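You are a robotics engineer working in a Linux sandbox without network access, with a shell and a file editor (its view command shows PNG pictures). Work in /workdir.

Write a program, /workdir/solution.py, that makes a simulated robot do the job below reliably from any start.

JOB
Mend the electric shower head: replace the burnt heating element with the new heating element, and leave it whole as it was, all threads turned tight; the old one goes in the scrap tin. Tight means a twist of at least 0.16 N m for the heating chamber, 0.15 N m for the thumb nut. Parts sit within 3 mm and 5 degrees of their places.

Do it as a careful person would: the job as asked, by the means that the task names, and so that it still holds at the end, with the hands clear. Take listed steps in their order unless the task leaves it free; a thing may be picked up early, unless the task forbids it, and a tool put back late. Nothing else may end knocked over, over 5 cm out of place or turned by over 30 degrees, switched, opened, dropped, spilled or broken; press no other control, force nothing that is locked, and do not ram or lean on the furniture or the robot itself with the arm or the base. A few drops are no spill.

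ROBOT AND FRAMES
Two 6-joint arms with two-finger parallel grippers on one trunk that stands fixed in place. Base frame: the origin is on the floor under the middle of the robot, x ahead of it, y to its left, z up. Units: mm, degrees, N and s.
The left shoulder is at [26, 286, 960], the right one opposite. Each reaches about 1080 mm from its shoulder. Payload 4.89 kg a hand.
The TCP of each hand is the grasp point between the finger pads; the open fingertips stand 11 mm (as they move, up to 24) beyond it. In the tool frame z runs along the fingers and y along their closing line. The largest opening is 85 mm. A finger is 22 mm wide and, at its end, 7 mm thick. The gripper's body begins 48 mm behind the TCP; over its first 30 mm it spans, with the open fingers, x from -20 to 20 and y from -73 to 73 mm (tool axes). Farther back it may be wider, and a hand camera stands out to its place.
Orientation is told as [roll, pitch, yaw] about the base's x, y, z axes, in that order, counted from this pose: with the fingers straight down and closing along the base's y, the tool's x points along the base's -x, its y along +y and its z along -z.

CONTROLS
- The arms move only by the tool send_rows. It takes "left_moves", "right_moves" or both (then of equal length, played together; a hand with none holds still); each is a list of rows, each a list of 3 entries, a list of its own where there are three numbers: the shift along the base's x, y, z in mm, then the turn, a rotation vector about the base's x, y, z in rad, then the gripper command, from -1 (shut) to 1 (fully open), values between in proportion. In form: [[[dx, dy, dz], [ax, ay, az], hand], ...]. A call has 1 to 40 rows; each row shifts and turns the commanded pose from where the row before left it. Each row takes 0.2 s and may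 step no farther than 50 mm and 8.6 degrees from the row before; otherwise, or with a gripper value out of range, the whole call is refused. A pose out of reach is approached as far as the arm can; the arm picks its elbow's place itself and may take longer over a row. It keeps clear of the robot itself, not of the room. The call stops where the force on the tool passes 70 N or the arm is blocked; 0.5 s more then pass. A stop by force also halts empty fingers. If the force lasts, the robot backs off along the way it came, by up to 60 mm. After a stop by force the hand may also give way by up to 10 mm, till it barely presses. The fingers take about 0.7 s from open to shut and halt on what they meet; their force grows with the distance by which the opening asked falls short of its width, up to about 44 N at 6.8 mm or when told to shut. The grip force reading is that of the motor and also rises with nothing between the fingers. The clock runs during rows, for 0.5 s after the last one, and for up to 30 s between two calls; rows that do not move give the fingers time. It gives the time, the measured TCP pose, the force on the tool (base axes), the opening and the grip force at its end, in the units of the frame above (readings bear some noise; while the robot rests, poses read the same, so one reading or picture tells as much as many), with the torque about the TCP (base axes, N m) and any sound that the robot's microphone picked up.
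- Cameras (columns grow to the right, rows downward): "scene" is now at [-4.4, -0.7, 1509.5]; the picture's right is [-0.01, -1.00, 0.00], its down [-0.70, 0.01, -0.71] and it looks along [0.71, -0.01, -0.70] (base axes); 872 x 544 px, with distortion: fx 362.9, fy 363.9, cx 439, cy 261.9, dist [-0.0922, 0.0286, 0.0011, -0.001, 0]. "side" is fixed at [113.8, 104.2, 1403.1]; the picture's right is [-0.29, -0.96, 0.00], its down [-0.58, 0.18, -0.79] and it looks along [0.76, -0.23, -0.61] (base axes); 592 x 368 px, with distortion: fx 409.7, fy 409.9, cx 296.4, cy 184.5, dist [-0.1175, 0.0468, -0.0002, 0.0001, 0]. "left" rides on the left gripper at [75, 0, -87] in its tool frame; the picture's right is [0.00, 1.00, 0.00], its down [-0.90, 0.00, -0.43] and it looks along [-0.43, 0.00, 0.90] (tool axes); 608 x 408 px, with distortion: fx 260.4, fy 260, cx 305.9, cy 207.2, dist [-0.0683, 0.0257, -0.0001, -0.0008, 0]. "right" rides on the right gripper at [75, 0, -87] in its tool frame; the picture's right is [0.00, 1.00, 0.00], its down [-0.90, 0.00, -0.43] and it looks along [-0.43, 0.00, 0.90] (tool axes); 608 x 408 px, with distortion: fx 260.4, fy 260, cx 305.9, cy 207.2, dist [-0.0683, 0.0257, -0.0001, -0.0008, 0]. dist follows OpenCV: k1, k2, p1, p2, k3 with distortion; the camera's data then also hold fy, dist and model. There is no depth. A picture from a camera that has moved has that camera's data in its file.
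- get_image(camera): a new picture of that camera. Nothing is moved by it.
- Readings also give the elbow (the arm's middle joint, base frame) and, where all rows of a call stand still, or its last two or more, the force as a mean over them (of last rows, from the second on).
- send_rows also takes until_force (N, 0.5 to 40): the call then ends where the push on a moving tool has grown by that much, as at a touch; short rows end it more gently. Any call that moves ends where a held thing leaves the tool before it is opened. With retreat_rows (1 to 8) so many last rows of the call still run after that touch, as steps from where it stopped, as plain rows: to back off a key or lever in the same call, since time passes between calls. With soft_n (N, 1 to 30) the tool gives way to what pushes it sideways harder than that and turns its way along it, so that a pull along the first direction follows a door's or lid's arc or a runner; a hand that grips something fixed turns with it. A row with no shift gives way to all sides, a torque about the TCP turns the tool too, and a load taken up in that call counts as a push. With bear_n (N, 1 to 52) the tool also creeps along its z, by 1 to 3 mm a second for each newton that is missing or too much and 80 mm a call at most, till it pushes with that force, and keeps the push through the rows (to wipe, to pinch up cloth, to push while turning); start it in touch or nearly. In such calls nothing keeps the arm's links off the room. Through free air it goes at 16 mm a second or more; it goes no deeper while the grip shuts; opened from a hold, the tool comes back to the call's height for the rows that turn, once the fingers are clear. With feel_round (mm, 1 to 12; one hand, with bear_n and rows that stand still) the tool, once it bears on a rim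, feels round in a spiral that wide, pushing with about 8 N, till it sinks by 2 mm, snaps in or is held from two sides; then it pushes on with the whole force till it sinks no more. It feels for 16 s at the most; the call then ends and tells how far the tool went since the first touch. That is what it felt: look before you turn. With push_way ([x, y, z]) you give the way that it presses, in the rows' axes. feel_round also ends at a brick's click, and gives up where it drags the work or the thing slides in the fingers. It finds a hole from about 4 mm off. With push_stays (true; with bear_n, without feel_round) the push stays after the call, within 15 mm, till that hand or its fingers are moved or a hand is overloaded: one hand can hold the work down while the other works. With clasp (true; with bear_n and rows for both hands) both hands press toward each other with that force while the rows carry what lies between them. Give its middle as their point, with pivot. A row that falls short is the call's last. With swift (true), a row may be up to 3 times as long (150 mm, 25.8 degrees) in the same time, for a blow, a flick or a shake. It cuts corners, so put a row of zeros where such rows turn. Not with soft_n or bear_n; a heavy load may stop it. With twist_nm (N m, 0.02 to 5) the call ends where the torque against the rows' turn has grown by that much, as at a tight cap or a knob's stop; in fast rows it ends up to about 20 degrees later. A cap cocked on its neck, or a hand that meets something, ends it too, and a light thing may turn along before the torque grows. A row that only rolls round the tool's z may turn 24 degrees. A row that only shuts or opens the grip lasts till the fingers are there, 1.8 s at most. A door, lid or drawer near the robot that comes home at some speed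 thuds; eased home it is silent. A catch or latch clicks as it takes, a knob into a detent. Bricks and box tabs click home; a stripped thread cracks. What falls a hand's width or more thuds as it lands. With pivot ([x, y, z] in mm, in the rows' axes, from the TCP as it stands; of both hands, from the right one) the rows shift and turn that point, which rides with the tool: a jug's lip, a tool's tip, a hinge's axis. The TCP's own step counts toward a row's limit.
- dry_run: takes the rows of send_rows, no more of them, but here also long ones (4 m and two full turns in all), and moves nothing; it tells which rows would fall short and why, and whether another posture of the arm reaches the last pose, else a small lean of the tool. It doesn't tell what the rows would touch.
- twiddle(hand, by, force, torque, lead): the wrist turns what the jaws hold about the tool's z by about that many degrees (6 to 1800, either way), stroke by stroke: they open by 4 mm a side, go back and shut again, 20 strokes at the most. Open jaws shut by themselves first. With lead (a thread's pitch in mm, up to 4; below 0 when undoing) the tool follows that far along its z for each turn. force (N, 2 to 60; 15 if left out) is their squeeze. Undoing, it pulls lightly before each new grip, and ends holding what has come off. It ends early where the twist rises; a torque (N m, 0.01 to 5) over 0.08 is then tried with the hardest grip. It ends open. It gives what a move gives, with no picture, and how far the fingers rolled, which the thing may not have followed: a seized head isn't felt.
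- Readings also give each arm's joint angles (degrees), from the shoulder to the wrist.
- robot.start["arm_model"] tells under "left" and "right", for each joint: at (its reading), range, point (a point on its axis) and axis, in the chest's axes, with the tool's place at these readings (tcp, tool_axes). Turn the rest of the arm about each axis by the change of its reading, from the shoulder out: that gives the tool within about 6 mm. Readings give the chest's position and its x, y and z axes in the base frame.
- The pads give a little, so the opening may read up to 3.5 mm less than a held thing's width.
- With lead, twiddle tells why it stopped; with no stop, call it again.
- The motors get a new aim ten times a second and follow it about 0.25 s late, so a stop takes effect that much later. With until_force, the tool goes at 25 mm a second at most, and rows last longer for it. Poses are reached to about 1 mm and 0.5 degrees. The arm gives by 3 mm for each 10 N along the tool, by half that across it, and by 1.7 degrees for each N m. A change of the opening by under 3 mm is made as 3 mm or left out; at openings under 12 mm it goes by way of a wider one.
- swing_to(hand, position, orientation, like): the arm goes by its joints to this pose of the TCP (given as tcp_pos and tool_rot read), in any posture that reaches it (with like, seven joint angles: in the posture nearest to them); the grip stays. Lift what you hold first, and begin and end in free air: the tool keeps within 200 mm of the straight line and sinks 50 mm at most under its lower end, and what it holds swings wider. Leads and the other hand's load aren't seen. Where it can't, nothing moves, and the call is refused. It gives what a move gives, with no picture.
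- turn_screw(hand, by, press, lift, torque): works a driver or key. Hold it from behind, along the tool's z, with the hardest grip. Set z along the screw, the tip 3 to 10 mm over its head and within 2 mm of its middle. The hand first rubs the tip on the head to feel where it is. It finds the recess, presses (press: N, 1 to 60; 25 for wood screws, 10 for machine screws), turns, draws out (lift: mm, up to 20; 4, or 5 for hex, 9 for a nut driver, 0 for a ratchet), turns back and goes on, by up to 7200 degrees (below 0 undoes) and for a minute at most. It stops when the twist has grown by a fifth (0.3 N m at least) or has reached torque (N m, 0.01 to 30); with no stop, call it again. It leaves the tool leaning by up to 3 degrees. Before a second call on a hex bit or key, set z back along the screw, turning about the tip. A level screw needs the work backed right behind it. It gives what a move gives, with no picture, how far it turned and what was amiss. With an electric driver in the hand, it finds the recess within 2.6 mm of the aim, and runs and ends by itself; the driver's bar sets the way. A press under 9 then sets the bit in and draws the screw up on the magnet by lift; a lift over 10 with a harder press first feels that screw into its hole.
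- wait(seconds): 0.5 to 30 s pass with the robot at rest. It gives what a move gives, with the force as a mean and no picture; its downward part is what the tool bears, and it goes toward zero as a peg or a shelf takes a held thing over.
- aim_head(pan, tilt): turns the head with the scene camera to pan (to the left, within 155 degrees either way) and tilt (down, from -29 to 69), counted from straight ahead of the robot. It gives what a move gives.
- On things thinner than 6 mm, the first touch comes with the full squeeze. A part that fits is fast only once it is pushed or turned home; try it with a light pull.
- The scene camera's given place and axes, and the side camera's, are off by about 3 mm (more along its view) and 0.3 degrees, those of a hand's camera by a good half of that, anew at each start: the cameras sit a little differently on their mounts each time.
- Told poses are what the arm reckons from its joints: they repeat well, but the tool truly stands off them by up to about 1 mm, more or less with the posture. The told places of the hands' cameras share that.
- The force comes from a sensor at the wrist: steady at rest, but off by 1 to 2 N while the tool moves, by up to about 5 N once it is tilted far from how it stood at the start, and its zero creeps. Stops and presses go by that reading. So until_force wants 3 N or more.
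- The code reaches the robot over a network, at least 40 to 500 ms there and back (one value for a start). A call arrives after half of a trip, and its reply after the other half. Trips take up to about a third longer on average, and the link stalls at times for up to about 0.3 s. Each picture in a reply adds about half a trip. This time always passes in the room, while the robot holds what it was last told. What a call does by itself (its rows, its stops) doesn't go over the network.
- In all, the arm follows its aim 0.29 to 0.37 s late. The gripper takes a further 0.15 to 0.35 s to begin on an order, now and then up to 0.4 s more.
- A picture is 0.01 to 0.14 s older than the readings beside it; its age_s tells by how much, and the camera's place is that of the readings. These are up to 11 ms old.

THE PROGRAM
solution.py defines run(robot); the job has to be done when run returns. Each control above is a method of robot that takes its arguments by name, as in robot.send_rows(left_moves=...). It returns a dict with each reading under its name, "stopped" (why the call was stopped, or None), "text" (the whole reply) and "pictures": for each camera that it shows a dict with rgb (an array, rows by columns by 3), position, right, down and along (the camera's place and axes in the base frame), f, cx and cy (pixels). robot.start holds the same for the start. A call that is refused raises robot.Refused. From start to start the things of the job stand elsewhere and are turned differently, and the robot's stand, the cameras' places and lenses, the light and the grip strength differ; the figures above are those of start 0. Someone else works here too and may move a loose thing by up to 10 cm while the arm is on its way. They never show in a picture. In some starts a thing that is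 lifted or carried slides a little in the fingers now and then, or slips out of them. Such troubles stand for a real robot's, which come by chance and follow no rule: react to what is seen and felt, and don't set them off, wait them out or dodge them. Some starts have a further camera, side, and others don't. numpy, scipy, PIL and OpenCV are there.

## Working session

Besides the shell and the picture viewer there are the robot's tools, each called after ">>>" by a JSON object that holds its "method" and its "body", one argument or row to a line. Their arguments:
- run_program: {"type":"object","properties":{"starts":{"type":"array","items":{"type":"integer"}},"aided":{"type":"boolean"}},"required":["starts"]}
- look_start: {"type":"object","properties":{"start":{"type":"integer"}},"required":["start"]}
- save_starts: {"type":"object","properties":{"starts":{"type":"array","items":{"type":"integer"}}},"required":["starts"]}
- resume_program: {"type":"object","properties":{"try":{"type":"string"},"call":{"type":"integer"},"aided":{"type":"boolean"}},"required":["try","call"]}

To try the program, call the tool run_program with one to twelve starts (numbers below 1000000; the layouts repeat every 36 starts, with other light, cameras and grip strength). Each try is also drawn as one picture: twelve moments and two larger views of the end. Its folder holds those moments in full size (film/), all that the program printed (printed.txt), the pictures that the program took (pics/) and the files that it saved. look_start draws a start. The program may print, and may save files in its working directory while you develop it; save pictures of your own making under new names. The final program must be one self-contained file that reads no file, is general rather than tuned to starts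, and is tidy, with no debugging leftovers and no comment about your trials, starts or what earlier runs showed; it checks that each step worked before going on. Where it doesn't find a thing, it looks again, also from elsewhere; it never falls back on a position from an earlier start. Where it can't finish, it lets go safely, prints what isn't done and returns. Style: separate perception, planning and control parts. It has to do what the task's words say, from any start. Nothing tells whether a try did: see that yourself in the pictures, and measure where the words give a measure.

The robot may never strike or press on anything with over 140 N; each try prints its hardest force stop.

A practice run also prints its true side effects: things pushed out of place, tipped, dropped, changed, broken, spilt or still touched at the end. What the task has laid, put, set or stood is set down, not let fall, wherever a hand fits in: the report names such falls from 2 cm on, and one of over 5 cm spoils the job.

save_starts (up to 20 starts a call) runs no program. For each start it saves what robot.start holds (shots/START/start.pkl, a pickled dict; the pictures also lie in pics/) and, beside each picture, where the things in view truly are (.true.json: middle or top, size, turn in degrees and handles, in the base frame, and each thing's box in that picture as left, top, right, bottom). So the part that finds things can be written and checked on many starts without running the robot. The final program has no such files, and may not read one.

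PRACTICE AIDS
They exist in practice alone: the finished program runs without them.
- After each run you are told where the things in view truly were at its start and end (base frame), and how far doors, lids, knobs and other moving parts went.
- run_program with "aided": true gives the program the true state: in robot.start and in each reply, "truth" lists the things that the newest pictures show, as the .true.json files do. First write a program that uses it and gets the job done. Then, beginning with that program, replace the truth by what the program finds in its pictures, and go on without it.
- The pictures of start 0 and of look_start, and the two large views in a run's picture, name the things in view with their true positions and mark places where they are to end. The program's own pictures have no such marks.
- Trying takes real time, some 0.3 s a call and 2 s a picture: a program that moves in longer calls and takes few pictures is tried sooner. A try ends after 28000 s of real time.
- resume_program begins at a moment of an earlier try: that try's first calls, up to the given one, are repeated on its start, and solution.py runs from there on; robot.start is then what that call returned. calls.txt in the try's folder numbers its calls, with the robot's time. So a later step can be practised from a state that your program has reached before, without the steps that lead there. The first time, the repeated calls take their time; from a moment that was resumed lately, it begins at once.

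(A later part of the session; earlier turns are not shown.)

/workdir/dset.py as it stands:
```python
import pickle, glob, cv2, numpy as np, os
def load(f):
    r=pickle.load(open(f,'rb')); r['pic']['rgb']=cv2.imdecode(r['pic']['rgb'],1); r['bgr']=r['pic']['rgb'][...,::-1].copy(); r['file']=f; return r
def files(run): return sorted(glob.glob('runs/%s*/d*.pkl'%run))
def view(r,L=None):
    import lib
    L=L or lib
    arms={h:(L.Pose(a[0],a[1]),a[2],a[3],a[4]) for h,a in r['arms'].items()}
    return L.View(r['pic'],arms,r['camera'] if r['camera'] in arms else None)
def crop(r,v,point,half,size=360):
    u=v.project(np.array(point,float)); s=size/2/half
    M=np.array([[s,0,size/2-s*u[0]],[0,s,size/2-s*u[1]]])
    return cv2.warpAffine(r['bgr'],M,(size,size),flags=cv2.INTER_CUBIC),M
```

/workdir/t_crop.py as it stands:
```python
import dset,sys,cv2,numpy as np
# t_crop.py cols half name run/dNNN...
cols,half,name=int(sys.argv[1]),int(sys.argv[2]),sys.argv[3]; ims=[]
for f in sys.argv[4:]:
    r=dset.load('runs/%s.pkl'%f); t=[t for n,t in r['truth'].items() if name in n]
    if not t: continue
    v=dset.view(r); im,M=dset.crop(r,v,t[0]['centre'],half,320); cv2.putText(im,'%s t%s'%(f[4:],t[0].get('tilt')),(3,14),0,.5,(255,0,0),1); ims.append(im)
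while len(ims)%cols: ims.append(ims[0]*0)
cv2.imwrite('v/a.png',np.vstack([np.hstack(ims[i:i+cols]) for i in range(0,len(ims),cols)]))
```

>>> {"method": "run_program", "body": {
  "starts": [461,462,466,520,521,522,523,524,525,526,527,528],
  "aided": true
}}

```text
start 461: the program ran to its end; ended at 320 s after 128 calls; force stops 0; side effects: none; picture: runs/030_start461/film.png
truly, at the start (base frame, mm): shower body middle [755.0, -11.0, 765.0], turned -23.0 degrees; spray face middle [770.0, -17.0, 814.0], turned -23.0 degrees; seal ring middle [770.0, -17.0, 842.0], turned -23.0 degrees; new heating element middle [614.0, 132.0, 775.0], turned -41.0 degrees; thumb nut middle [770.0, -17.0, 853.0], turned -23.0 degrees; scrap tin top [991.0, -247.0, 744.0], turned -32.0 degrees; spares block middle [614.0, 132.0, 750.0], turned -41.0 degrees; woven napkin middle [570.0, 460.0, 768.0], its own corners [[625.0, 475.0, 765.0], [527.0, 453.0, 740.0], [583.0, 377.0, 740.0], [668.0, 491.0, 740.0]], 23% lying open; leaflet middle [969.0, 142.0, 873.0], turned -48.0 degrees
truly, at the end (base frame, mm): shower body middle [756.0, -10.0, 765.0], turned -23.0 degrees; spray face middle [771.0, -17.0, 814.0], turned -23.0 degrees; seal ring middle [771.0, -17.0, 842.0], turned -23.0 degrees; new heating element middle [614.0, 132.0, 775.0], turned -41.0 degrees; thumb nut middle [802.0, -63.0, 752.0], turned 29.0 degrees; scrap tin top [991.0, -247.0, 744.0], turned -32.0 degrees; woven napkin middle [570.0, 460.0, 768.0], its own corners [[625.0, 475.0, 765.0], [527.0, 453.0, 740.0], [583.0, 377.0, 740.0], [668.0, 491.0, 740.0]], 23% lying open; spares block middle [614.0, 132.0, 750.0], turned -41.0 degrees
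[81] Setback: what the right hand held has slipped out.
[128] Stopped: the thumb nut is nowhere to be seen. Not done: take off the thumb nut, take off the seal ring, take off the spray face, take off the sieve disc, take off the heating chamber, scrap the burnt heating element, plug in the new heating element, put back the heating chamber, put back the sieve disc, put back the spray face, put back the seal ring, put back the thumb nut.

start 462: the program ran to its end; ended at 970 s after 476 calls; force stops 0; side effects: none; picture: runs/030_start462/film.png
truly, at the start (base frame, mm): shower body middle [808.0, -61.0, 765.0], turned -73.0 degrees; spray face middle [813.0, -77.0, 814.0], turned -73.0 degrees; seal ring middle [813.0, -77.0, 842.0], turned -73.0 degrees; new heating element middle [624.0, 128.0, 775.0], turned -47.0 degrees; thumb nut middle [813.0, -77.0, 853.0], turned -73.0 degrees; scrap tin top [995.0, -234.0, 744.0], turned -34.0 degrees; spares block middle [624.0, 128.0, 750.0], turned -47.0 degrees; woven napkin middle [570.0, 460.0, 768.0], its own corners [[625.0, 475.0, 765.0], [527.0, 453.0, 740.0], [583.0, 377.0, 740.0], [668.0, 491.0, 740.0]], 23% lying open
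truly, at the end (base frame, mm): shower body middle [807.0, -62.0, 765.0], turned -73.0 degrees; spray face middle [811.0, -77.0, 814.0], turned -37.0 degrees; seal ring middle [811.0, -77.0, 842.0], turned -49.0 degrees; new heating element middle [812.0, -78.0, 780.0], turned -73.0 degrees; heating chamber middle [812.0, -78.0, 804.0], turned -24.0 degrees; thumb nut middle [812.0, -78.0, 853.0], turned 138.0 degrees; burnt heating element middle [1016.0, -265.0, 757.0], turned -38.0 degrees; scrap tin top [995.0, -234.0, 744.0], turned -34.0 degrees; leaflet middle [997.0, 134.0, 873.0], turned -51.0 degrees; scrap tin middle [995.0, -234.0, 756.0], turned -34.0 degrees; woven napkin middle [570.0, 460.0, 768.0], its own corners [[625.0, 475.0, 765.0], [527.0, 453.0, 740.0], [583.0, 377.0, 740.0], [668.0, 491.0, 740.0]], 23% lying open; spares block middle [624.0, 128.0, 750.0], turned -47.0 degrees
[365] Setback: the thumb nut is upside down.

start 466: the program ran to its end; ended at 1003 s after 490 calls; force stops 0; side effects: none; picture: runs/030_start466/film.png
truly, at the start (base frame, mm): shower body middle [476.0, -541.0, 765.0], turned -98.0 degrees; spray face middle [474.0, -557.0, 814.0], turned -98.0 degrees; new heating element middle [583.0, -247.0, 775.0], turned -75.0 degrees; thumb nut middle [474.0, -557.0, 853.0], turned -98.0 degrees; scrap tin top [586.0, -776.0, 744.0], turned -123.0 degrees; spares block middle [583.0, -247.0, 750.0], turned -75.0 degrees
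truly, at the end (base frame, mm): shower body middle [476.0, -542.0, 765.0], turned -98.0 degrees; spray face middle [474.0, -559.0, 814.0], turned -51.0 degrees; new heating element middle [474.0, -558.0, 780.0], turned -96.0 degrees; heating chamber middle [474.0, -558.0, 804.0], turned 2.0 degrees; thumb nut middle [474.0, -558.0, 853.0], turned 18.0 degrees; scrap tin top [586.0, -776.0, 744.0], turned -123.0 degrees; scrap tin middle [586.0, -776.0, 756.0], turned -123.0 degrees; spares block middle [583.0, -247.0, 750.0], turned -75.0 degrees; leaflet middle [859.0, -496.0, 873.0], turned -99.0 degrees
[327] Setback: FAKE lost.
[376] Setback: the thumb nut is upside down.

start 520: the program ran to its end; ended at 752 s after 377 calls; force stops 0; side effects: none; picture: runs/030_start520/film.png
truly, at the start (base frame, mm): shower body middle [605.0, -501.0, 765.0], turned -86.0 degrees; spray face middle [606.0, -518.0, 814.0], turned -86.0 degrees; seal ring middle [606.0, -518.0, 842.0], turned -86.0 degrees; new heating element middle [547.0, -252.0, 775.0], turned -85.0 degrees; thumb nut middle [606.0, -518.0, 853.0], turned -86.0 degrees; scrap tin top [601.0, -761.0, 744.0], turned -83.0 degrees; scrap tin middle [601.0, -761.0, 756.0], turned -83.0 degrees; spares block middle [547.0, -252.0, 750.0], turned -85.0 degrees; woven napkin middle [778.0, 23.0, 768.0], its own corners [[828.0, -6.0, 765.0], [743.0, 48.0, 740.0], [729.0, -45.0, 740.0], [869.0, -24.0, 740.0]], 23% lying open; leaflet middle [841.0, -490.0, 873.0], turned -75.0 degrees
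truly, at the end (base frame, mm): shower body middle [604.0, -502.0, 765.0], turned -86.0 degrees; spray face middle [605.0, -519.0, 814.0], turned -99.0 degrees; seal ring middle [605.0, -518.0, 842.0], turned -94.0 degrees; new heating element middle [605.0, -518.0, 780.0], turned -86.0 degrees; heating chamber middle [605.0, -518.0, 804.0], turned -43.0 degrees; thumb nut middle [605.0, -518.0, 853.0], turned 34.0 degrees; burnt heating element middle [594.0, -719.0, 756.0], turned -86.0 degrees; scrap tin top [600.0, -761.0, 744.0], turned -83.0 degrees; leaflet middle [841.0, -490.0, 873.0], turned -75.0 degrees; scrap tin middle [600.0, -761.0, 756.0], turned -83.0 degrees; spares block middle [547.0, -252.0, 750.0], turned -85.0 degrees
[102] Setback: what the right hand held has slipped out.

start 521: the program ran to its end; ended at 773 s after 396 calls; force stops 0; side effects: none; picture: runs/030_start521/film.png
truly, at the start (base frame, mm): shower body middle [801.0, -77.0, 765.0], turned 22.0 degrees; spray face middle [817.0, -71.0, 814.0], turned 22.0 degrees; seal ring middle [817.0, -71.0, 842.0], turned 22.0 degrees; new heating element middle [609.0, 105.0, 775.0], turned -36.0 degrees; thumb nut middle [817.0, -71.0, 853.0], turned 22.0 degrees; scrap tin top [1019.0, -235.0, 744.0], turned -72.0 degrees; spares block middle [609.0, 105.0, 750.0], turned -36.0 degrees; woven napkin middle [570.0, 460.0, 768.0], its own corners [[625.0, 475.0, 765.0], [527.0, 453.0, 740.0], [583.0, 377.0, 740.0], [668.0, 491.0, 740.0]], 23% lying open; leaflet middle [986.0, 120.0, 873.0], turned -46.0 degrees
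truly, at the end (base frame, mm): shower body middle [802.0, -78.0, 765.0], turned 21.0 degrees; spray face middle [817.0, -72.0, 814.0], turned 12.0 degrees; seal ring middle [816.0, -72.0, 842.0], turned 8.0 degrees; new heating element middle [817.0, -72.0, 780.0], turned 24.0 degrees; heating chamber middle [817.0, -72.0, 804.0], turned -28.0 degrees; thumb nut middle [817.0, -72.0, 853.0], turned -32.0 degrees; burnt heating element middle [1022.0, -266.0, 757.0], turned 110.0 degrees; scrap tin top [1019.0, -235.0, 744.0], turned -72.0 degrees; leaflet middle [986.0, 120.0, 873.0], turned -46.0 degrees; woven napkin middle [570.0, 460.0, 768.0], its own corners [[625.0, 475.0, 765.0], [527.0, 453.0, 740.0], [583.0, 377.0, 740.0], [668.0, 491.0, 740.0]], 23% lying open; scrap tin middle [1019.0, -235.0, 756.0], turned -72.0 degrees; spares block middle [609.0, 105.0, 750.0], turned -36.0 degrees
[267] Setback: the fingers missed the sieve disc.
[277] Setback: the sieve disc was not where it had been.

start 522: the program ran to its end; ended at 917 s after 418 calls; force stops 0; side effects: none; picture: runs/030_start522/film.png
truly, at the start (base frame, mm): shower body middle [786.0, -200.0, 765.0], turned -121.0 degrees; spray face middle [778.0, -214.0, 814.0], turned -121.0 degrees; seal ring middle [778.0, -214.0, 842.0], turned -121.0 degrees; new heating element middle [658.0, 26.0, 775.0], turned -64.0 degrees; thumb nut middle [778.0, -214.0, 853.0], turned -121.0 degrees; scrap tin top [1035.0, -362.0, 744.0], turned -34.0 degrees; spares block middle [658.0, 26.0, 750.0], turned -64.0 degrees; woven napkin middle [605.0, 354.0, 768.0], its own corners [[661.0, 369.0, 765.0], [562.0, 347.0, 740.0], [618.0, 271.0, 740.0], [703.0, 385.0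, 740.0]], 23% lying open
truly, at the end (base frame, mm): shower body middle [788.0, -201.0, 765.0], turned -123.0 degrees; spray face middle [780.0, -215.0, 814.0], turned -92.0 degrees; seal ring middle [779.0, -215.0, 842.0], turned -144.0 degrees; new heating element middle [779.0, -215.0, 780.0], turned -124.0 degrees; heating chamber middle [779.0, -215.0, 804.0], turned -34.0 degrees; thumb nut middle [779.0, -215.0, 853.0], turned 21.0 degrees; burnt heating element middle [1017.0, -352.0, 756.0], turned 133.0 degrees; scrap tin top [1035.0, -362.0, 744.0], turned -34.0 degrees; spares block middle [658.0, 26.0, 750.0], turned -64.0 degrees; woven napkin middle [605.0, 354.0, 768.0], its own corners [[661.0, 369.0, 765.0], [562.0, 347.0, 740.0], [618.0, 271.0, 740.0], [703.0, 385.0, 740.0]], 23% lying open; scrap tin middle [1035.0, -362.0, 756.0], turned -34.0 degrees; leaflet middle [1018.0, 50.0, 873.0], turned -52.0 degrees
[283] Setback: what the right hand held has slipped out.
[299] Setback: what the right hand held has slipped out.

start 523: the program ran to its end; ended at 862 s after 371 calls; force stops 0; side effects: none; picture: runs/030_start523/film.png
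truly, at the start (base frame, mm): shower body middle [827.0, -54.0, 765.0], turned -6.0 degrees; spray face middle [844.0, -56.0, 814.0], turned -6.0 degrees; new heating element middle [616.0, 112.0, 775.0], turned -44.0 degrees; thumb nut middle [844.0, -56.0, 853.0], turned -6.0 degrees; scrap tin top [1010.0, -217.0, 744.0], turned -58.0 degrees; spares block middle [616.0, 112.0, 750.0], turned -44.0 degrees
truly, at the end (base frame, mm): shower body middle [828.0, -54.0, 765.0], turned -6.0 degrees; spray face middle [844.0, -55.0, 814.0], turned -14.0 degrees; new heating element middle [844.0, -56.0, 780.0], turned -6.0 degrees; heating chamber middle [844.0, -56.0, 804.0], turned -50.0 degrees; thumb nut middle [844.0, -56.0, 853.0], turned 127.0 degrees; burnt heating element middle [999.0, -215.0, 757.0], turned -79.0 degrees; scrap tin top [1010.0, -217.0, 744.0], turned -58.0 degrees; leaflet middle [984.0, 142.0, 873.0], turned -41.0 degrees; scrap tin middle [1010.0, -217.0, 756.0], turned -58.0 degrees; woven napkin middle [570.0, 460.0, 768.0], its own corners [[625.0, 475.0, 765.0], [527.0, 453.0, 740.0], [583.0, 377.0, 740.0], [668.0, 491.0, 740.0]], 23% lying open; spares block middle [616.0, 111.0, 750.0], turned -44.0 degrees

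start 524: the program ran to its end; ended at 797 s after 394 calls; force stops 0; side effects: none; picture: runs/030_start524/film.png
truly, at the start (base frame, mm): shower body middle [809.0, 12.0, 765.0], turned 4.0 degrees; spray face middle [825.0, 13.0, 814.0], turned 4.0 degrees; seal ring middle [825.0, 13.0, 842.0], turned 4.0 degrees; new heating element middle [637.0, 167.0, 775.0], turned -49.0 degrees; thumb nut middle [825.0, 13.0, 853.0], turned 4.0 degrees; scrap tin top [1033.0, -208.0, 744.0], turned -39.0 degrees; spares block middle [637.0, 167.0, 750.0], turned -49.0 degrees; woven napkin middle [605.0, 496.0, 768.0], its own corners [[661.0, 510.0, 765.0], [562.0, 488.0, 740.0], [618.0, 413.0, 740.0], [703.0, 526.0, 740.0]], 23% lying open
truly, at the end (base frame, mm): shower body middle [808.0, 12.0, 765.0], turned 4.0 degrees; spray face middle [825.0, 13.0, 814.0], turned -6.0 degrees; new heating element middle [824.0, 13.0, 780.0], turned 2.0 degrees; heating chamber middle [824.0, 13.0, 804.0], turned -34.0 degrees; thumb nut middle [824.0, 13.0, 853.0], turned 118.0 degrees; burnt heating element middle [1008.0, -193.0, 757.0], turned -40.0 degrees; scrap tin top [1033.0, -208.0, 744.0], turned -39.0 degrees; leaflet middle [1035.0, 159.0, 873.0], turned -48.0 degrees; spares block middle [637.0, 167.0, 750.0], turned -49.0 degrees; woven napkin middle [605.0, 496.0, 768.0], its own corners [[661.0, 510.0, 765.0], [562.0, 488.0, 740.0], [618.0, 413.0, 740.0], [703.0, 526.0, 740.0]], 23% lying open; scrap tin middle [1033.0, -208.0, 756.0], turned -39.0 degrees

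start 525: the program ran to its end; ended at 869 s after 375 calls; force stops 0; side effects: none; picture: runs/030_start525/film.png
truly, at the start (base frame, mm): shower body middle [810.0, -169.0, 765.0], turned -36.0 degrees; spray face middle [823.0, -179.0, 814.0], turned -36.0 degrees; seal ring middle [823.0, -179.0, 842.0], turned -36.0 degrees; new heating element middle [604.0, 173.0, 775.0], turned -42.0 degrees; thumb nut middle [823.0, -179.0, 853.0], turned -36.0 degrees; scrap tin top [1004.0, -174.0, 744.0], turned -38.0 degrees; spares block middle [604.0, 173.0, 750.0], turned -42.0 degrees
truly, at the end (base frame, mm): shower body middle [808.0, -172.0, 765.0], turned -37.0 degrees; spray face middle [820.0, -182.0, 814.0], turned -41.0 degrees; seal ring middle [821.0, -183.0, 842.0], turned -58.0 degrees; new heating element middle [821.0, -182.0, 780.0], turned -37.0 degrees; heating chamber middle [821.0, -182.0, 804.0], turned -43.0 degrees; thumb nut middle [821.0, -182.0, 853.0], turned -3.0 degrees; burnt heating element middle [969.0, -153.0, 757.0], turned -39.0 degrees; scrap tin top [1004.0, -174.0, 744.0], turned -38.0 degrees; scrap tin middle [1004.0, -174.0, 756.0], turned -38.0 degrees; woven napkin middle [570.0, 531.0, 768.0], its own corners [[625.0, 546.0, 765.0], [527.0, 523.0, 740.0], [583.0, 448.0, 740.0], [668.0, 562.0, 740.0]], 23% lying open; spares block middle [604.0, 173.0, 750.0], turned -42.0 degrees; leaflet middle [975.0, 224.0, 873.0], turned -52.0 degrees

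start 526: the program ran to its end; ended at 874 s after 378 calls; force stops 0; side effects: none; picture: runs/030_start526/film.png
truly, at the start (base frame, mm): shower body middle [770.0, -223.0, 765.0], turned -54.0 degrees; spray face middle [779.0, -236.0, 814.0], turned -54.0 degrees; seal ring middle [779.0, -236.0, 842.0], turned -54.0 degrees; new heating element middle [609.0, 102.0, 775.0], turned -69.0 degrees; thumb nut middle [779.0, -236.0, 853.0], turned -54.0 degrees; scrap tin top [988.0, -243.0, 744.0], turned -60.0 degrees; spares block middle [609.0, 102.0, 750.0], turned -69.0 degrees
truly, at the end (base frame, mm): shower body middle [770.0, -222.0, 765.0], turned -54.0 degrees; spray face middle [779.0, -235.0, 814.0], turned -77.0 degrees; seal ring middle [779.0, -235.0, 842.0], turned -80.0 degrees; new heating element middle [780.0, -235.0, 780.0], turned -52.0 degrees; heating chamber middle [780.0, -235.0, 804.0], turned 4.0 degrees; thumb nut middle [780.0, -235.0, 853.0], turned 78.0 degrees; burnt heating element middle [971.0, -207.0, 756.0], turned -71.0 degrees; scrap tin top [987.0, -243.0, 744.0], turned -60.0 degrees; scrap tin middle [987.0, -243.0, 756.0], turned -60.0 degrees; woven napkin middle [570.0, 460.0, 768.0], its own corners [[625.0, 475.0, 765.0], [527.0, 453.0, 740.0], [583.0, 377.0, 740.0], [668.0, 491.0, 740.0]], 23% lying open; spares block middle [609.0, 102.0, 750.0], turned -69.0 degrees

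start 527: the program ran to its end; ended at 782 s after 389 calls; force stops 0; side effects: none; picture: runs/030_start527/film.png
truly, at the start (base frame, mm): shower body middle [833.0, -126.0, 765.0], turned -14.0 degrees; spray face middle [849.0, -130.0, 814.0], turned -14.0 degrees; seal ring middle [849.0, -130.0, 842.0], turned -14.0 degrees; new heating element middle [665.0, 82.0, 775.0], turned -34.0 degrees; thumb nut middle [849.0, -130.0, 853.0], turned -14.0 degrees; scrap tin top [1011.0, -265.0, 744.0], turned -35.0 degrees; spares block middle [665.0, 82.0, 750.0], turned -34.0 degrees
truly, at the end (base frame, mm): shower body middle [833.0, -126.0, 765.0], turned -14.0 degrees; spray face middle [849.0, -130.0, 814.0], turned -21.0 degrees; new heating element middle [849.0, -130.0, 780.0], turned -12.0 degrees; heating chamber middle [849.0, -130.0, 804.0], turned -45.0 degrees; thumb nut middle [849.0, -130.0, 853.0], turned -100.0 degrees; burnt heating element middle [980.0, -237.0, 756.0], turned 138.0 degrees; scrap tin top [1011.0, -265.0, 744.0], turned -35.0 degrees; scrap tin middle [1011.0, -265.0, 756.0], turned -35.0 degrees; leaflet middle [1017.0, 118.0, 873.0], turned -34.0 degrees; woven napkin middle [605.0, 425.0, 768.0], its own corners [[661.0, 440.0, 765.0], [562.0, 417.0, 740.0], [618.0, 342.0, 740.0], [703.0, 456.0, 740.0]], 23% lying open; spares block middle [665.0, 82.0, 750.0], turned -34.0 degrees

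start 528: the program ran to its end; ended at 828 s after 373 calls; force stops 0; side effects: none; picture: runs/030_start528/film.png
truly, at the start (base frame, mm): shower body middle [799.0, -192.0, 765.0], turned -113.0 degrees; spray face middle [793.0, -207.0, 814.0], turned -113.0 degrees; seal ring middle [793.0, -207.0, 842.0], turned -113.0 degrees; new heating element middle [661.0, 74.0, 775.0], turned -72.0 degrees; thumb nut middle [793.0, -207.0, 853.0], turned -113.0 degrees; scrap tin top [1022.0, -264.0, 744.0], turned -47.0 degrees; spares block middle [661.0, 74.0, 750.0], turned -72.0 degrees; woven napkin middle [605.0, 425.0, 768.0], its own corners [[661.0, 440.0, 765.0], [562.0, 417.0, 740.0], [618.0, 342.0, 740.0], [703.0, 456.0, 740.0]], 23% lying open
truly, at the end (base frame, mm): shower body middle [796.0, -192.0, 765.0], turned -114.0 degrees; spray face middle [790.0, -206.0, 814.0], turned -126.0 degrees; seal ring middle [789.0, -206.0, 842.0], turned -134.0 degrees; new heating element middle [790.0, -207.0, 780.0], turned -112.0 degrees; heating chamber middle [790.0, -207.0, 804.0], turned -13.0 degrees; thumb nut middle [790.0, -207.0, 853.0], turned 10.0 degrees; burnt heating element middle [1016.0, -266.0, 757.0], turned 98.0 degrees; scrap tin top [1022.0, -264.0, 744.0], turned -47.0 degrees; scrap tin middle [1022.0, -264.0, 756.0], turned -47.0 degrees; woven napkin middle [605.0, 425.0, 768.0], its own corners [[661.0, 440.0, 765.0], [562.0, 417.0, 740.0], [618.0, 342.0, 740.0], [703.0, 456.0, 740.0]], 23% lying open; spares block middle [661.0, 74.0, 750.0], turned -72.0 degrees; leaflet middle [1029.0, 82.0, 873.0], turned -50.0 degrees
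```

```bash
cd /workdir; for s in 461 520 522; do grep -B1 -A9 "SAY.*slipped" runs/030_start$s/log.txt | grep -E "STOP|NOW|= find" | cut -c1-150,230-420; echo; done; grep -B14 -A3 "SAY.*missed" runs/030_start521/log.txt | cut -c1-200; python3 t_crop.py 5 60 nut $(for n in 16 17 18 19 20 21 22 23 24 25; do echo 030_start461/d0$n; done); python3 -c "
import cv2;a=cv2.imread('v/a.png');cv2.imwrite('v/a.png',cv2.resize(a,None,fx=.8,fy=.8))"
```

```text
81 190 nut:_lay4/g/g/_lay2/lay_aside/_go2 R n13 d[47.8,-95.9,-112.0] w[0,0,-45] g0 > p[810.6,-97.7,899.4] y148 F[0.5,0.5,-0.1] T0.00 w0.0 HEARD thud Spose is now the measured one
 85 PIC d016 right nut:locate/seek_part/seek | NOW thumb nut [802.0,-63.0,752.0] tilt 90 yaw 27.0
    = find_part Spot(796.3,-66.0,-57.9 tilt90) true thumb nut [802.0,-63.0] 27.0 (1.9s)
    = find_part None (0.6s)
    = find_near None (0.0s)

102 222 face:take_off/rise R n6 d[0.0,0.0,69.6] g0 > p[605.1,-519.1,922.2] y7 F[0.2,-0.3,0.9] T0.00 w0.0 STOP stopped in row 6 (right hand): the held 
    = find_seated 0.0 (0.0s)

283 616 face:g/g/put_on/over_head/_go2 R n10 d[-143.6,23.8,116.2] w[0,0,-1] g0 > p[923.7,-239.4,935.0] y123 F[0.8,1.1,1.0] T-0.02 w0.0 STOP stopped ine measured one
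286 PIC d046 right face:locate/seek_part/seek | NOW spray face [936.0,-234.0,764.0] tilt 0 yaw -131.0
    = find_part Spot(936.6,-234.0,0.5) true spray face [936.0,-234.0] -131.0 (0.3s)
    = find_part Spot(936.4,-234.7,0.2) true spray face [936.0,-234.0] -131.0 (0.1s)
299 654 face:_lay4/g/g/_lay2/lay_aside/_go2 R n26 d[-408.2,174.8,4.2] g0 > p[527.8,-57.7,947.2] y-28 F[0.1,0.6,0.4] T-0.03 w0.0 HEARD thud STOP stoppeow the measured one
302 PIC d049 right face:locate/seek_part/seek | NOW spray face [550.0,-67.0,764.0] tilt 0 yaw -136.0
    = find_part Spot(550.8,-66.6,-0.1) true spray face [550.0,-67.0] -136.0 (0.2s)
    = find_part Spot(550.7,-66.8,0.3) true spray face [550.0,-67.0] -136.0 (0.1s)

256 504 chamber:g/g/put_on/screw_on/tighten R n4 w[0,0,-3] g0 > p[816.5,-72.7,817.8] y137 F[0.1,-0.2,0.4] T0.24 w48.0
257 506 chamber:g/g/put_on/screw_on/tighten R n4 w[0,0,-3] g0 > p[816.5,-72.8,817.8] y134 F[-0.1,-0.4,0.1] T0.27 w48.0
258 507 chamber:g/g/put_on/screw_on/tighten R n4 w[0,0,-3] g0 > p[816.5,-72.8,817.8] y131 F[-0.4,-0.2,-0.1] T0.31 w48.0
259 509 chamber:g/g/put_on/leave_fitted/let_go R n2 g64 > p[816.6,-72.9,817.8] y131 F[-0.3,0.1,0.2] T0.02 w64.0
260 510 chamber:g/g/put_on/leave_fitted/let_go/rise R n5 d[0.0,0.0,80.1] g64 > p[816.6,-72.7,897.8] y131 F[-0.2,0.7,-0.2] T0.00 w64.0
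261 PIC d041 right chamber:g/g/put_on/leave_fitted/see_seated
    = find_seated -1.1 (0.0s)
262 512 disc:pick_up R n2 g46 > p[816.6,-72.8,897.7] y131 F[-0.2,0.6,-0.5] T0.01 w46.0
263 516 disc:pick_up/over_part/hover/_go2 R n14 d[84.0,-323.5,-92.0] g46 > p[901.0,-396.3,805.8] y131 F[-0.4,-0.1,0.7] T0.02 w46.0
264 PIC d042 right disc:pick_up/over_part/hover | NOW sieve disc [887.0,-390.0,747.0] tilt 0 yaw 21.0
    = find_near Spot(896.8,-395.0,-158.7) true sieve disc [887.0,-390.0] 21.0 (0.0s)
265 518 disc:pick_up/close_on R n8 d[-3.4,1.1,-36.1] g46 unti=8.0 > p[897.5,-394.8,770.1] y131 F[0.2,0.5,0.6] T0.05 w46.0
266 520 disc:pick_up/close_on R n2 g0 > p[897.5,-395.2,769.8] y131 F[-0.2,0.7,0.3] T0.04 w0.0
267 522 disc:pick_up/close_on R n2 g38 > p[897.5,-395.3,769.8] y131 F[-0.2,0.3,0.5] T0.05 w38.0
SAY Setback: the fingers missed the sieve disc.
268 524 get_clear/rise R n10 d[0.0,0.0,144.1] g38 > p[897.5,-395.1,913.5] y131 F[-0.7,0.2,0.0] T0.01 w38.0
269 526 disc:pick_up R n2 g46 > p[897.5,-395.1,913.7] y131 F[-0.4,0.1,0.0] T0.01 w46.0
270 527 disc:pick_up/over_part/hover/_go2 R n4 d[0.0,0.0,-108.0] w[0,0,30] g46 > p[897.2,-395.0,806.0] y160 F[0.2,0.1,1.0] T0.03 w46.0
```

View /workdir/v/a.png

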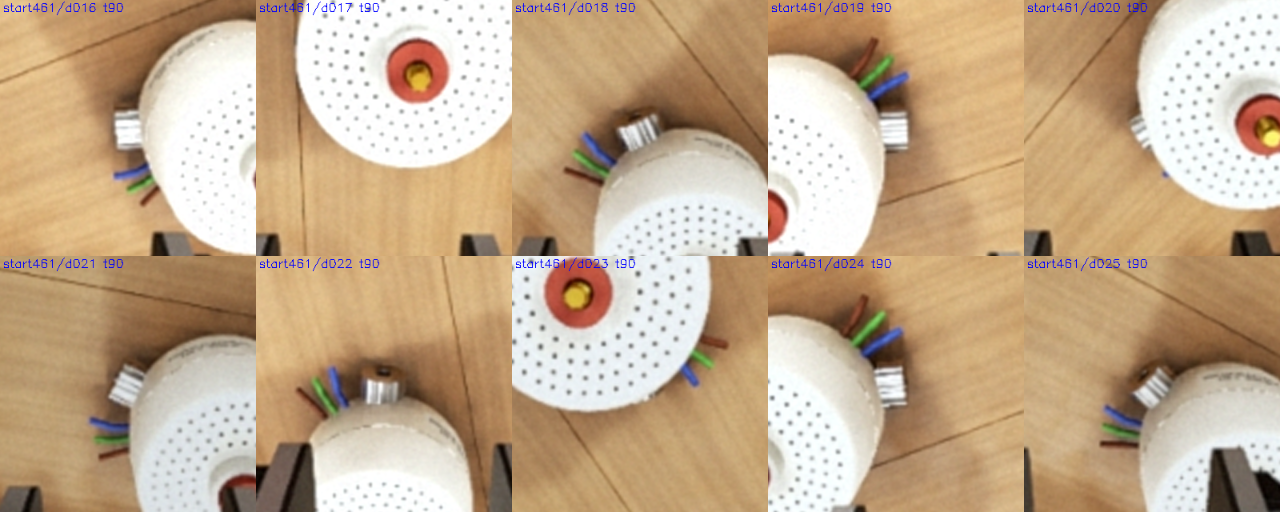

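```bash
cd /workdir && ls && wc -l src/* && cat mk.sh && cat fz.sh
```

```text
__pycache__
ba.py
ba2.py
cam.py
cl.sh
ctx.sh
dev
ds.py
dset.py
fuzz.py
fz.sh
lib.py
lib0.py
lib1.py
mk.sh
mont.py
pics
runs
shots
slides.py
sm.sh
solution.py
src
start0
t_a.py
t_b.py
t_c.py
t_col.py
t_crop.py
t_cs.py
t_d.py
t_e.py
t_f.py
t_fh.py
t_fh2.py
t_fh3.py
t_fp.py
t_fp2.py
t_fp3.py
t_fp4.py
t_g.py
t_h.py
t_held.py
t_held2.py
t_held3.py
t_ho.py
t_hold.py
t_hp.py
t_hp2.py
t_i.py
t_j.py
t_k.py
t_kin.py
t_lean.py
t_ly.py
t_ly2.py
t_map.py
t_mem.py
t_miss.py
t_mm.py
t_mm2.py
t_mv.py
t_nw.py
t_or.py
t_over.py
t_plan.py
t_reach.py
t_rel.py
t_ring.py
t_ring2.py
t_ring3.py
t_rp.py
t_seat.py
t_seat2.py
t_sl.py
t_so.py
t_sv.py
t_tp.py
t_v.py
t_v2.py
t_wd.py
v
   134 src/10_base.py
   236 src/20_things.py
   174 src/30_see.py
   138 src/33_shape.py
   209 src/35_find.py
    75 src/38_table.py
   114 src/40_kin.py
   242 src/45_plan.py
   191 src/50_control.py
   576 src/60_job.py
  2089 total
#!/bin/bash
# mk.sh [dev files...]
cd /workdir; cat src/*.py > solution.py; for f in "$@"; do cat dev/$f.py >> solution.py; done; python3 -m py_compile solution.py && wc -l solution.py
#!/bin/bash
# fz.sh from to jitter trouble [name]
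cd /workdir; export OMP_NUM_THREADS=1 OPENBLAS_NUM_THREADS=1; m=$(( ($1+$2)/2 )); n=${5:-f}
python3 fuzz.py $1 $m $3 $4 > /tmp/${n}a.txt 2>&1 & python3 fuzz.py $m $2 $3 $4 > /tmp/${n}b.txt 2>&1; wait
cat /tmp/${n}a.txt /tmp/${n}b.txt > /tmp/$n.txt; cut -c1-4 /tmp/$n.txt | sort | uniq -c | tr '\n' ' '; echo; grep -v '^ok' /tmp/$n.txt | sed -E 's/Not done[^@]*//; s/Setback: //g; s/the (right|left) hand/\1/g; s#/g/#/#g; s#/g\b##g' | cut -c1-${W:-300}
```

```bash
cd /workdir && cat src/10_base.py src/20_things.py
```

```text
"""Mend the electric shower head: swap its burnt heating element for the new one.

The left hand holds the shower head by its inlet pipe. The right hand unscrews the thumb nut, lays
the loose parts out on the table, unscrews the heating chamber, swaps the elements and builds the
head up again. Units are mm, degrees, N and N m, in the robot's base frame.

Parts of this file: geometry, the things of the job, perception, planning, control, the job.
"""
from contextlib import suppress
from copy import copy
from dataclasses import dataclass, field, replace
from functools import partial
from itertools import chain, product

import cv2
import numpy as np
from scipy import ndimage
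from scipy.optimize import least_squares
from scipy.spatial.distance import cdist
from scipy.spatial.transform import Rotation

# ======================================================================================
# Geometry
# ======================================================================================

UP = np.array([0.0, 0.0, 1.0])
LEFTWARD = np.array([0.0, 1.0, 0.0])
FINGERS_DOWN = np.diag([-1.0, 1.0, -1.0])
FINGER_WIDTH = 22.0
WRIST_RANGE = 166.0     # how far the last joint is turned either way


def turn(axis, degrees):
    """Rotation matrix about an axis."""
    axis = np.asarray(axis, float)
    return Rotation.from_rotvec(axis / np.linalg.norm(axis) * np.radians(degrees)).as_matrix()


def tool_axes(yaw, pitch=0.0, roll=0.0):
    """The tool's x, y and z axes (as columns) for an orientation as the robot tells it."""
    return Rotation.from_euler("xyz", [roll, pitch, yaw], degrees=True).as_matrix() @ FINGERS_DOWN


def heading(degrees):
    """Level unit vector (x, y)."""
    return np.array([np.cos(np.radians(degrees)), np.sin(np.radians(degrees))])


def bearing(vector):
    return float(np.degrees(np.arctan2(vector[1], vector[0])))


def wrap(degrees, period=360.0):
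    return (degrees + period / 2) % period - period / 2


def at(xy, z):
    return np.array([xy[0], xy[1], z], float)


def distance(a, b):
    """Distance as seen from above."""
    return float(np.hypot(a[0] - b[0], a[1] - b[1]))


def ring(radius, z, count=24):
    angles = np.linspace(0, 2 * np.pi, count, endpoint=False)
    return np.stack([radius * np.cos(angles), radius * np.sin(angles), np.full(count, float(z))], 1)


def grid(centre, half_x, half_y, step):
    x, y = np.meshgrid(np.arange(-half_x, half_x + 1e-6, step), np.arange(-half_y, half_y + 1e-6, step), indexing="ij")
    return np.stack([x + centre[0], y + centre[1]], -1)


def finger_reach(opening):
    """How far the fingertips stand beyond the TCP: they swing forward as they shut."""
    return float(np.sqrt(57.0 ** 2 - (opening / 2 - 5.4) ** 2) - 32.3)


@dataclass(frozen=True, eq=False)
class Pose:
    """Where the TCP is, and the tool's axes (as columns)."""
    position: np.ndarray
    axes: np.ndarray

    @classmethod
    def upright(cls, xy, z, yaw):
        return cls(at(xy, z), tool_axes(yaw))

    @property
    def yaw(self):
        return bearing(self.axes[:, 1]) - 90.0

    def point(self, local):
        return self.position + np.asarray(local, float) @ self.axes.T

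    def local(self, point):
        return (point - self.position) @ self.axes

    def carrying(self, pose):
        """A pose that is given in this one's frame."""
        return Pose(self.point(pose.position), self.axes @ pose.axes)

    def shifted(self, shift):
        return Pose(self.position + shift, self.axes)

    def raised(self, height):
        return self.shifted(UP * height)

    def at_least(self, z):
        """Raised to a level, unless it is higher."""
        return self.raised(max(z - self.position[2], 0.0))

    def advanced(self, length):
        """Shifted along the fingers."""
        return self.shifted(self.axes[:, 2] * length)

    def turned(self, axis, degrees, pivot):
        rotation = turn(axis, degrees)
        return Pose(pivot + rotation @ (self.position - pivot), rotation @ self.axes)


class Failure(Exception):
    """The job cannot be finished."""


class Setback(Exception):
    """Something was not as expected, and the step has to be tried afresh."""


class Blocked(Setback):
    """A hand did not get where it should."""


# ======================================================================================
# The things of the job
# ======================================================================================

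TABLE_Z = 740.0
PIPE_HEIGHT, PIPE_RADIUS, PIPE_START, PIPE_END = 28.0, 10.5, 64.0, 106.0
PIPE_GRIP, PIPE_OPENING = 84.0, 40.0
BODY_RADIUS, BODY_HEIGHT = 50.0, 50.0
STUD_RADIUS, STUD_TOP = 4.0, 116.0
SOCKET_TOP, RING_TOP = 22.0, 26.0
FACE_ROOF, FACE_TOP = 32.0, 86.0    # depth of the spray face's hollow, and the height of its top when it is fitted
BLOCK_SIDE, BLOCK_BASE, BLOCK_STEP, BLOCK_TOP, ELEMENT_IN_BLOCK = 69.5, 8.0, 44.0, 20.0, 9.0
TIN_LENGTH, TIN_WIDTH, TIN_RIM, TIN_FLOOR = 120.0, 90.0, 32.0, 3.5
CLUTTER_HEIGHT = 90.0
LEAFLET_AREA, LEAFLET_HEIGHT, LEAFLET_SLOPE = 200.0 ** 2, 275.0, 2.0     # it leans away from its front edge
STANDING, LYING, UPSIDE_DOWN = 0, 90, 180       # the tilts with which a part can rest


@dataclass(frozen=True)
class Part:
    """A round part of the shower head. Heights are counted from its own foot."""
    name: str
    steps: tuple            # its outline, as (radius, from height, to height) of stacked cylinders
    seat: float             # height of its foot over the table when it is fitted
    width: float            # diameter where the fingers take it
    tips: float             # height of the fingertips when they hold it
    squeeze: float = 0.0    # opening asked of the fingers while they hold it
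    pitch: float = 0.0      # of its thread
    thread: float = 0.0     # how far it rises before it leaves its thread
    pace: float = 0.0       # how far it is screwed on in one row
    least_twist: float = 0.0
    twist: float = 0.0      # what it is tightened to
    stands: bool = True     # on its own foot

    @property
    def radius(self):
        return max(step[0] for step in self.steps)

    @property
    def height(self):
        return max(step[2] for step in self.steps)

    @property
    def hang(self):
        """How far its foot is beyond the TCP when it is held."""
        return self.tips + finger_reach(self.width)

    @property
    def strokes(self):
        """How many strokes of the wrist are ample for its thread."""
        return int(self.thread / self.pitch * 180 / WRIST_RANGE) + 5

    def resting(self, tilt):
        """Its pose in the frame of a spot on which it rests with some tilt."""
        radius, low, high = max(self.steps)
        foot = {STANDING: (0, 0, 0), LYING: (-(low + high) / 2, 0, radius), UPSIDE_DOWN: (0, 0, self.height)}[tilt]
        return Pose(np.array(foot, float), turn(LEFTWARD, tilt))

    def pose_on(self, spot):
        return spot.pose.carrying(self.resting(spot.tilt))


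NUT = Part("thumb nut", ((12.8, 0, 14),), seat=106, width=25.3, tips=2.0,
           pitch=1.25, thread=8.0, pace=14.0, least_twist=0.15, twist=0.24)
SEAL = Part("seal ring", ((11.4, 0, 8),), seat=98, width=22.9, tips=2.0, squeeze=18.0)
FACE = Part("spray face", ((50, 0, 18), (47.5, 18, 36), (14.3, 36, 48)), seat=50, width=28.7, tips=38.5)
SIEVE = Part("sieve disc", ((32, 0, 3), (10.8, 3, 14)), seat=70, width=21.5, tips=5.5)
CHAMBER = Part("heating chamber", ((24, 0, 58), (STUD_RADIUS, 58, 104)), seat=12, width=47.5, tips=44.0,
               pitch=3.0, thread=6.0, pace=9.0, least_twist=0.16, twist=0.25)
OLD = Part("burnt heating element", ((7, 0, 9), (12.4, 9, 53)), seat=13, width=24.8, tips=38.0, stands=False)
NEW = replace(OLD, name="new heating element")
PARTS = (NUT, SEAL, FACE, SIEVE, CHAMBER, OLD, NEW)
RINGS = (NUT, SEAL)     # both their ends look alike
RING_LEAN = -60.0       # of fingers that take a ring from its edge and stand it up, with the camera uppermost


@dataclass(eq=False)
class Spot:
    """Where a thing is on the table, and how it is turned."""
    xy: np.ndarray
    yaw: float = 0.0
    tilt: int = STANDING
    base: float = 0.0       # the height of what it has come to rest on, if that is not the table itself

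    @property
    def pose(self):
        return Pose(at(self.xy, TABLE_Z + self.base), turn(UP, self.yaw))

    def point(self, along, across, height):
        return self.pose.point((along, across, height))

    def carries(self, pose, other):
        """What becomes of a pose that goes along with the thing to another spot."""
        return pose.turned(UP, other.yaw - self.yaw, self.pose.position).shifted(at(other.xy - self.xy, 0))

    def move_to(self, other):
        """Take another's place. Returns how far a point a hand's width from the middle has come by that, at most."""
        shift = distance(self.xy, other.xy) + abs(wrap(other.yaw - self.yaw))
        self.xy, self.yaw = other.xy, other.yaw
        return shift


@dataclass(eq=False)
class Grasp:
    """How a part sits in the fingers, with its foot at a point of the tool's frame."""
    part: Part
    foot: np.ndarray
    lean: float = 0.0       # how far the fingers point ahead of straight down while the part is upright
    spin: float = 0.0       # the part's yaw less the tool's

    @classmethod
    def planned(cls, part, lean=0.0):
        """Upright fingers take a part in their middle, leaning ones nearer to their lower corner."""
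        corner = min(FINGER_WIDTH / 2 * abs(np.sin(np.radians(lean))), 0.6 * part.height)
        from_tips = (5.0 * np.sign(lean), 0.0, part.tips + corner)
        return cls(part, UP * finger_reach(part.width) + turn(LEFTWARD, lean) @ from_tips, lean)

    def taken(self, tool, pose):
        """As it has come out for a part in a pose. The fingers centre it along their closing line only."""
        return replace(self, foot=tool.local(pose.position) * (1, 0, 1), spin=pose.yaw - tool.yaw)

    @property
    def in_hand(self):
        """The part's pose in the tool's frame."""
        return Pose(self.foot, turn(LEFTWARD, self.lean) @ FINGERS_DOWN)

    def pose(self, tool):
        """The part's own pose, for a pose of the tool."""
        return tool.carrying(self.in_hand)

    def around(self, pose, yaw):
        """The tool's pose, with some yaw, that holds the part in a pose."""
        axes = pose.axes @ turn(UP, bearing(at(heading(yaw + 90), 0) @ pose.axes) - 90) @ self.in_hand.axes.T
        return Pose(pose.position - axes @ self.foot, axes)

    @property
    def lays(self):
        """Whether the part is set down on its edge, because the hand would meet the table if it were stood up."""
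        return self.part in RINGS and not RING_LEAN <= self.lean < 45

    def spot(self, xy, yaw):
        """How the part rests once the tool has set it down with some yaw."""
        return Spot(xy, yaw + 180 * (self.lean < 0), LYING) if self.lays else Spot(xy, yaw + self.spin)

    def over(self, xy, height, yaw):
        """The tool's pose, with some yaw, that holds the part so high over a place on the table."""
        return self.around(self.part.pose_on(self.spot(xy, yaw)).raised(height), yaw)

    def balls(self):
        """Balls (x, y, z, radius in the tool's frame) that cover the part."""
        balls = []
        for radius, low, high in self.part.steps:
            size = min(radius, 8.0)
            for height in np.linspace(low + size, max(high - size, low + size), 1 + int((high - low) / 16)):
                balls += [(*centre, size + 1.0) for centre in self.in_hand.point(ring(radius - size, height, 1 + int(radius / 3)))]
        return np.array(balls)


@dataclass(eq=False)
class Layout:
    """All that is known of the table and the things on it. The head's yaw is the way its pipe points."""
    table: object = None
    head: Spot = None
    block: Spot = None
    tin: Spot = None
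    fitted: list = field(default_factory=lambda: [OLD, CHAMBER, SIEVE, FACE, SEAL, NUT])
    laid: dict = field(default_factory=dict)
    in_block: list = field(default_factory=lambda: [NEW])
    in_tin: list = field(default_factory=list)

    @property
    def head_top(self):
        return max([BODY_HEIGHT] + [part.seat + part.height for part in self.fitted])

    @property
    def tallest(self):
        """The height of the tallest thing that can be shifted on the table."""
        return max([self.head_top, ELEMENT_IN_BLOCK + NEW.height] + [part.height for part in self.laid])

    def has(self, part):
        """Whether it is known where a part rests."""
        return any(part in place for place in (self.fitted, self.laid, self.in_block, self.in_tin))

    def pose_of(self, part):
        """Of a part that is in the head, in the block or on the table."""
        if part in self.fitted:
            return self.head.pose.raised(part.seat)
        if part in self.in_block:
            return self.block.pose.raised(ELEMENT_IN_BLOCK)
        return part.pose_on(self.laid[part])

    def take(self, part):
        """Note that a part has been taken from where it rested."""
        self.laid.pop(part, None)
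        for parts in (self.fitted, self.in_block):
            if part in parts:
                parts.remove(part)

    def map_clutter(self):
        self.table.sort_out([(self.head.xy, 125), (self.block.xy, 65), (self.tin.xy, 100)])

    def places(self, but=None):
        """Where the things stand that have been found."""
        return [spot.xy for spot in (self.head, self.block, self.tin, *self.laid.values()) if spot and spot is not but]

    def obstacles(self, but=()):
        return np.concatenate([self.posts(but), self.table.clutter])

    def posts(self, but=()):
        """Upright cylinders (x, y, radius, top) that cover the things of the job, but for those named."""
        def stack(xy, foot, part):
            return [(*xy, radius, TABLE_Z + foot + high) for radius, _, high in part.steps if part not in but]

        def post(spot, along, across, radius, height):
            return (*spot.point(along, across, 0)[:2], radius, TABLE_Z + height)

        posts = []
        if "head" not in but:
            posts += [post(self.head, 0, 0, BODY_RADIUS, BODY_HEIGHT), post(self.head, -60, 0, 16, 36)]
            posts += [post(self.head, along, 0, 14, PIPE_HEIGHT + 13) for along in (56, 70, 84, 98) if "pipe" not in but]
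            for part in self.fitted:
                posts += stack(self.head.xy, part.seat, part)
        for part, spot in self.laid.items():
            if spot.tilt != LYING:
                posts += stack(spot.xy, spot.base, part)
            elif part not in but:
                posts.append(post(spot, 0, 0, max(0.75 * part.height, part.radius + 2), 2 * part.radius))
        posts += [post(self.block, 0, 0, BLOCK_SIDE * 0.71, BLOCK_BASE), post(self.block, 0, 0, BLOCK_STEP * 0.71, BLOCK_TOP)]
        for part in self.in_block:
            posts += stack(self.block.xy, ELEMENT_IN_BLOCK, part)
        for side in (-0.5, 0.5):
            for share in np.linspace(-0.5, 0.5, 15):
                posts += [post(self.tin, share * TIN_LENGTH, side * TIN_WIDTH, 3, TIN_RIM),
                          post(self.tin, side * TIN_LENGTH, share * TIN_WIDTH, 3, TIN_RIM)]
        return np.array(posts)
```

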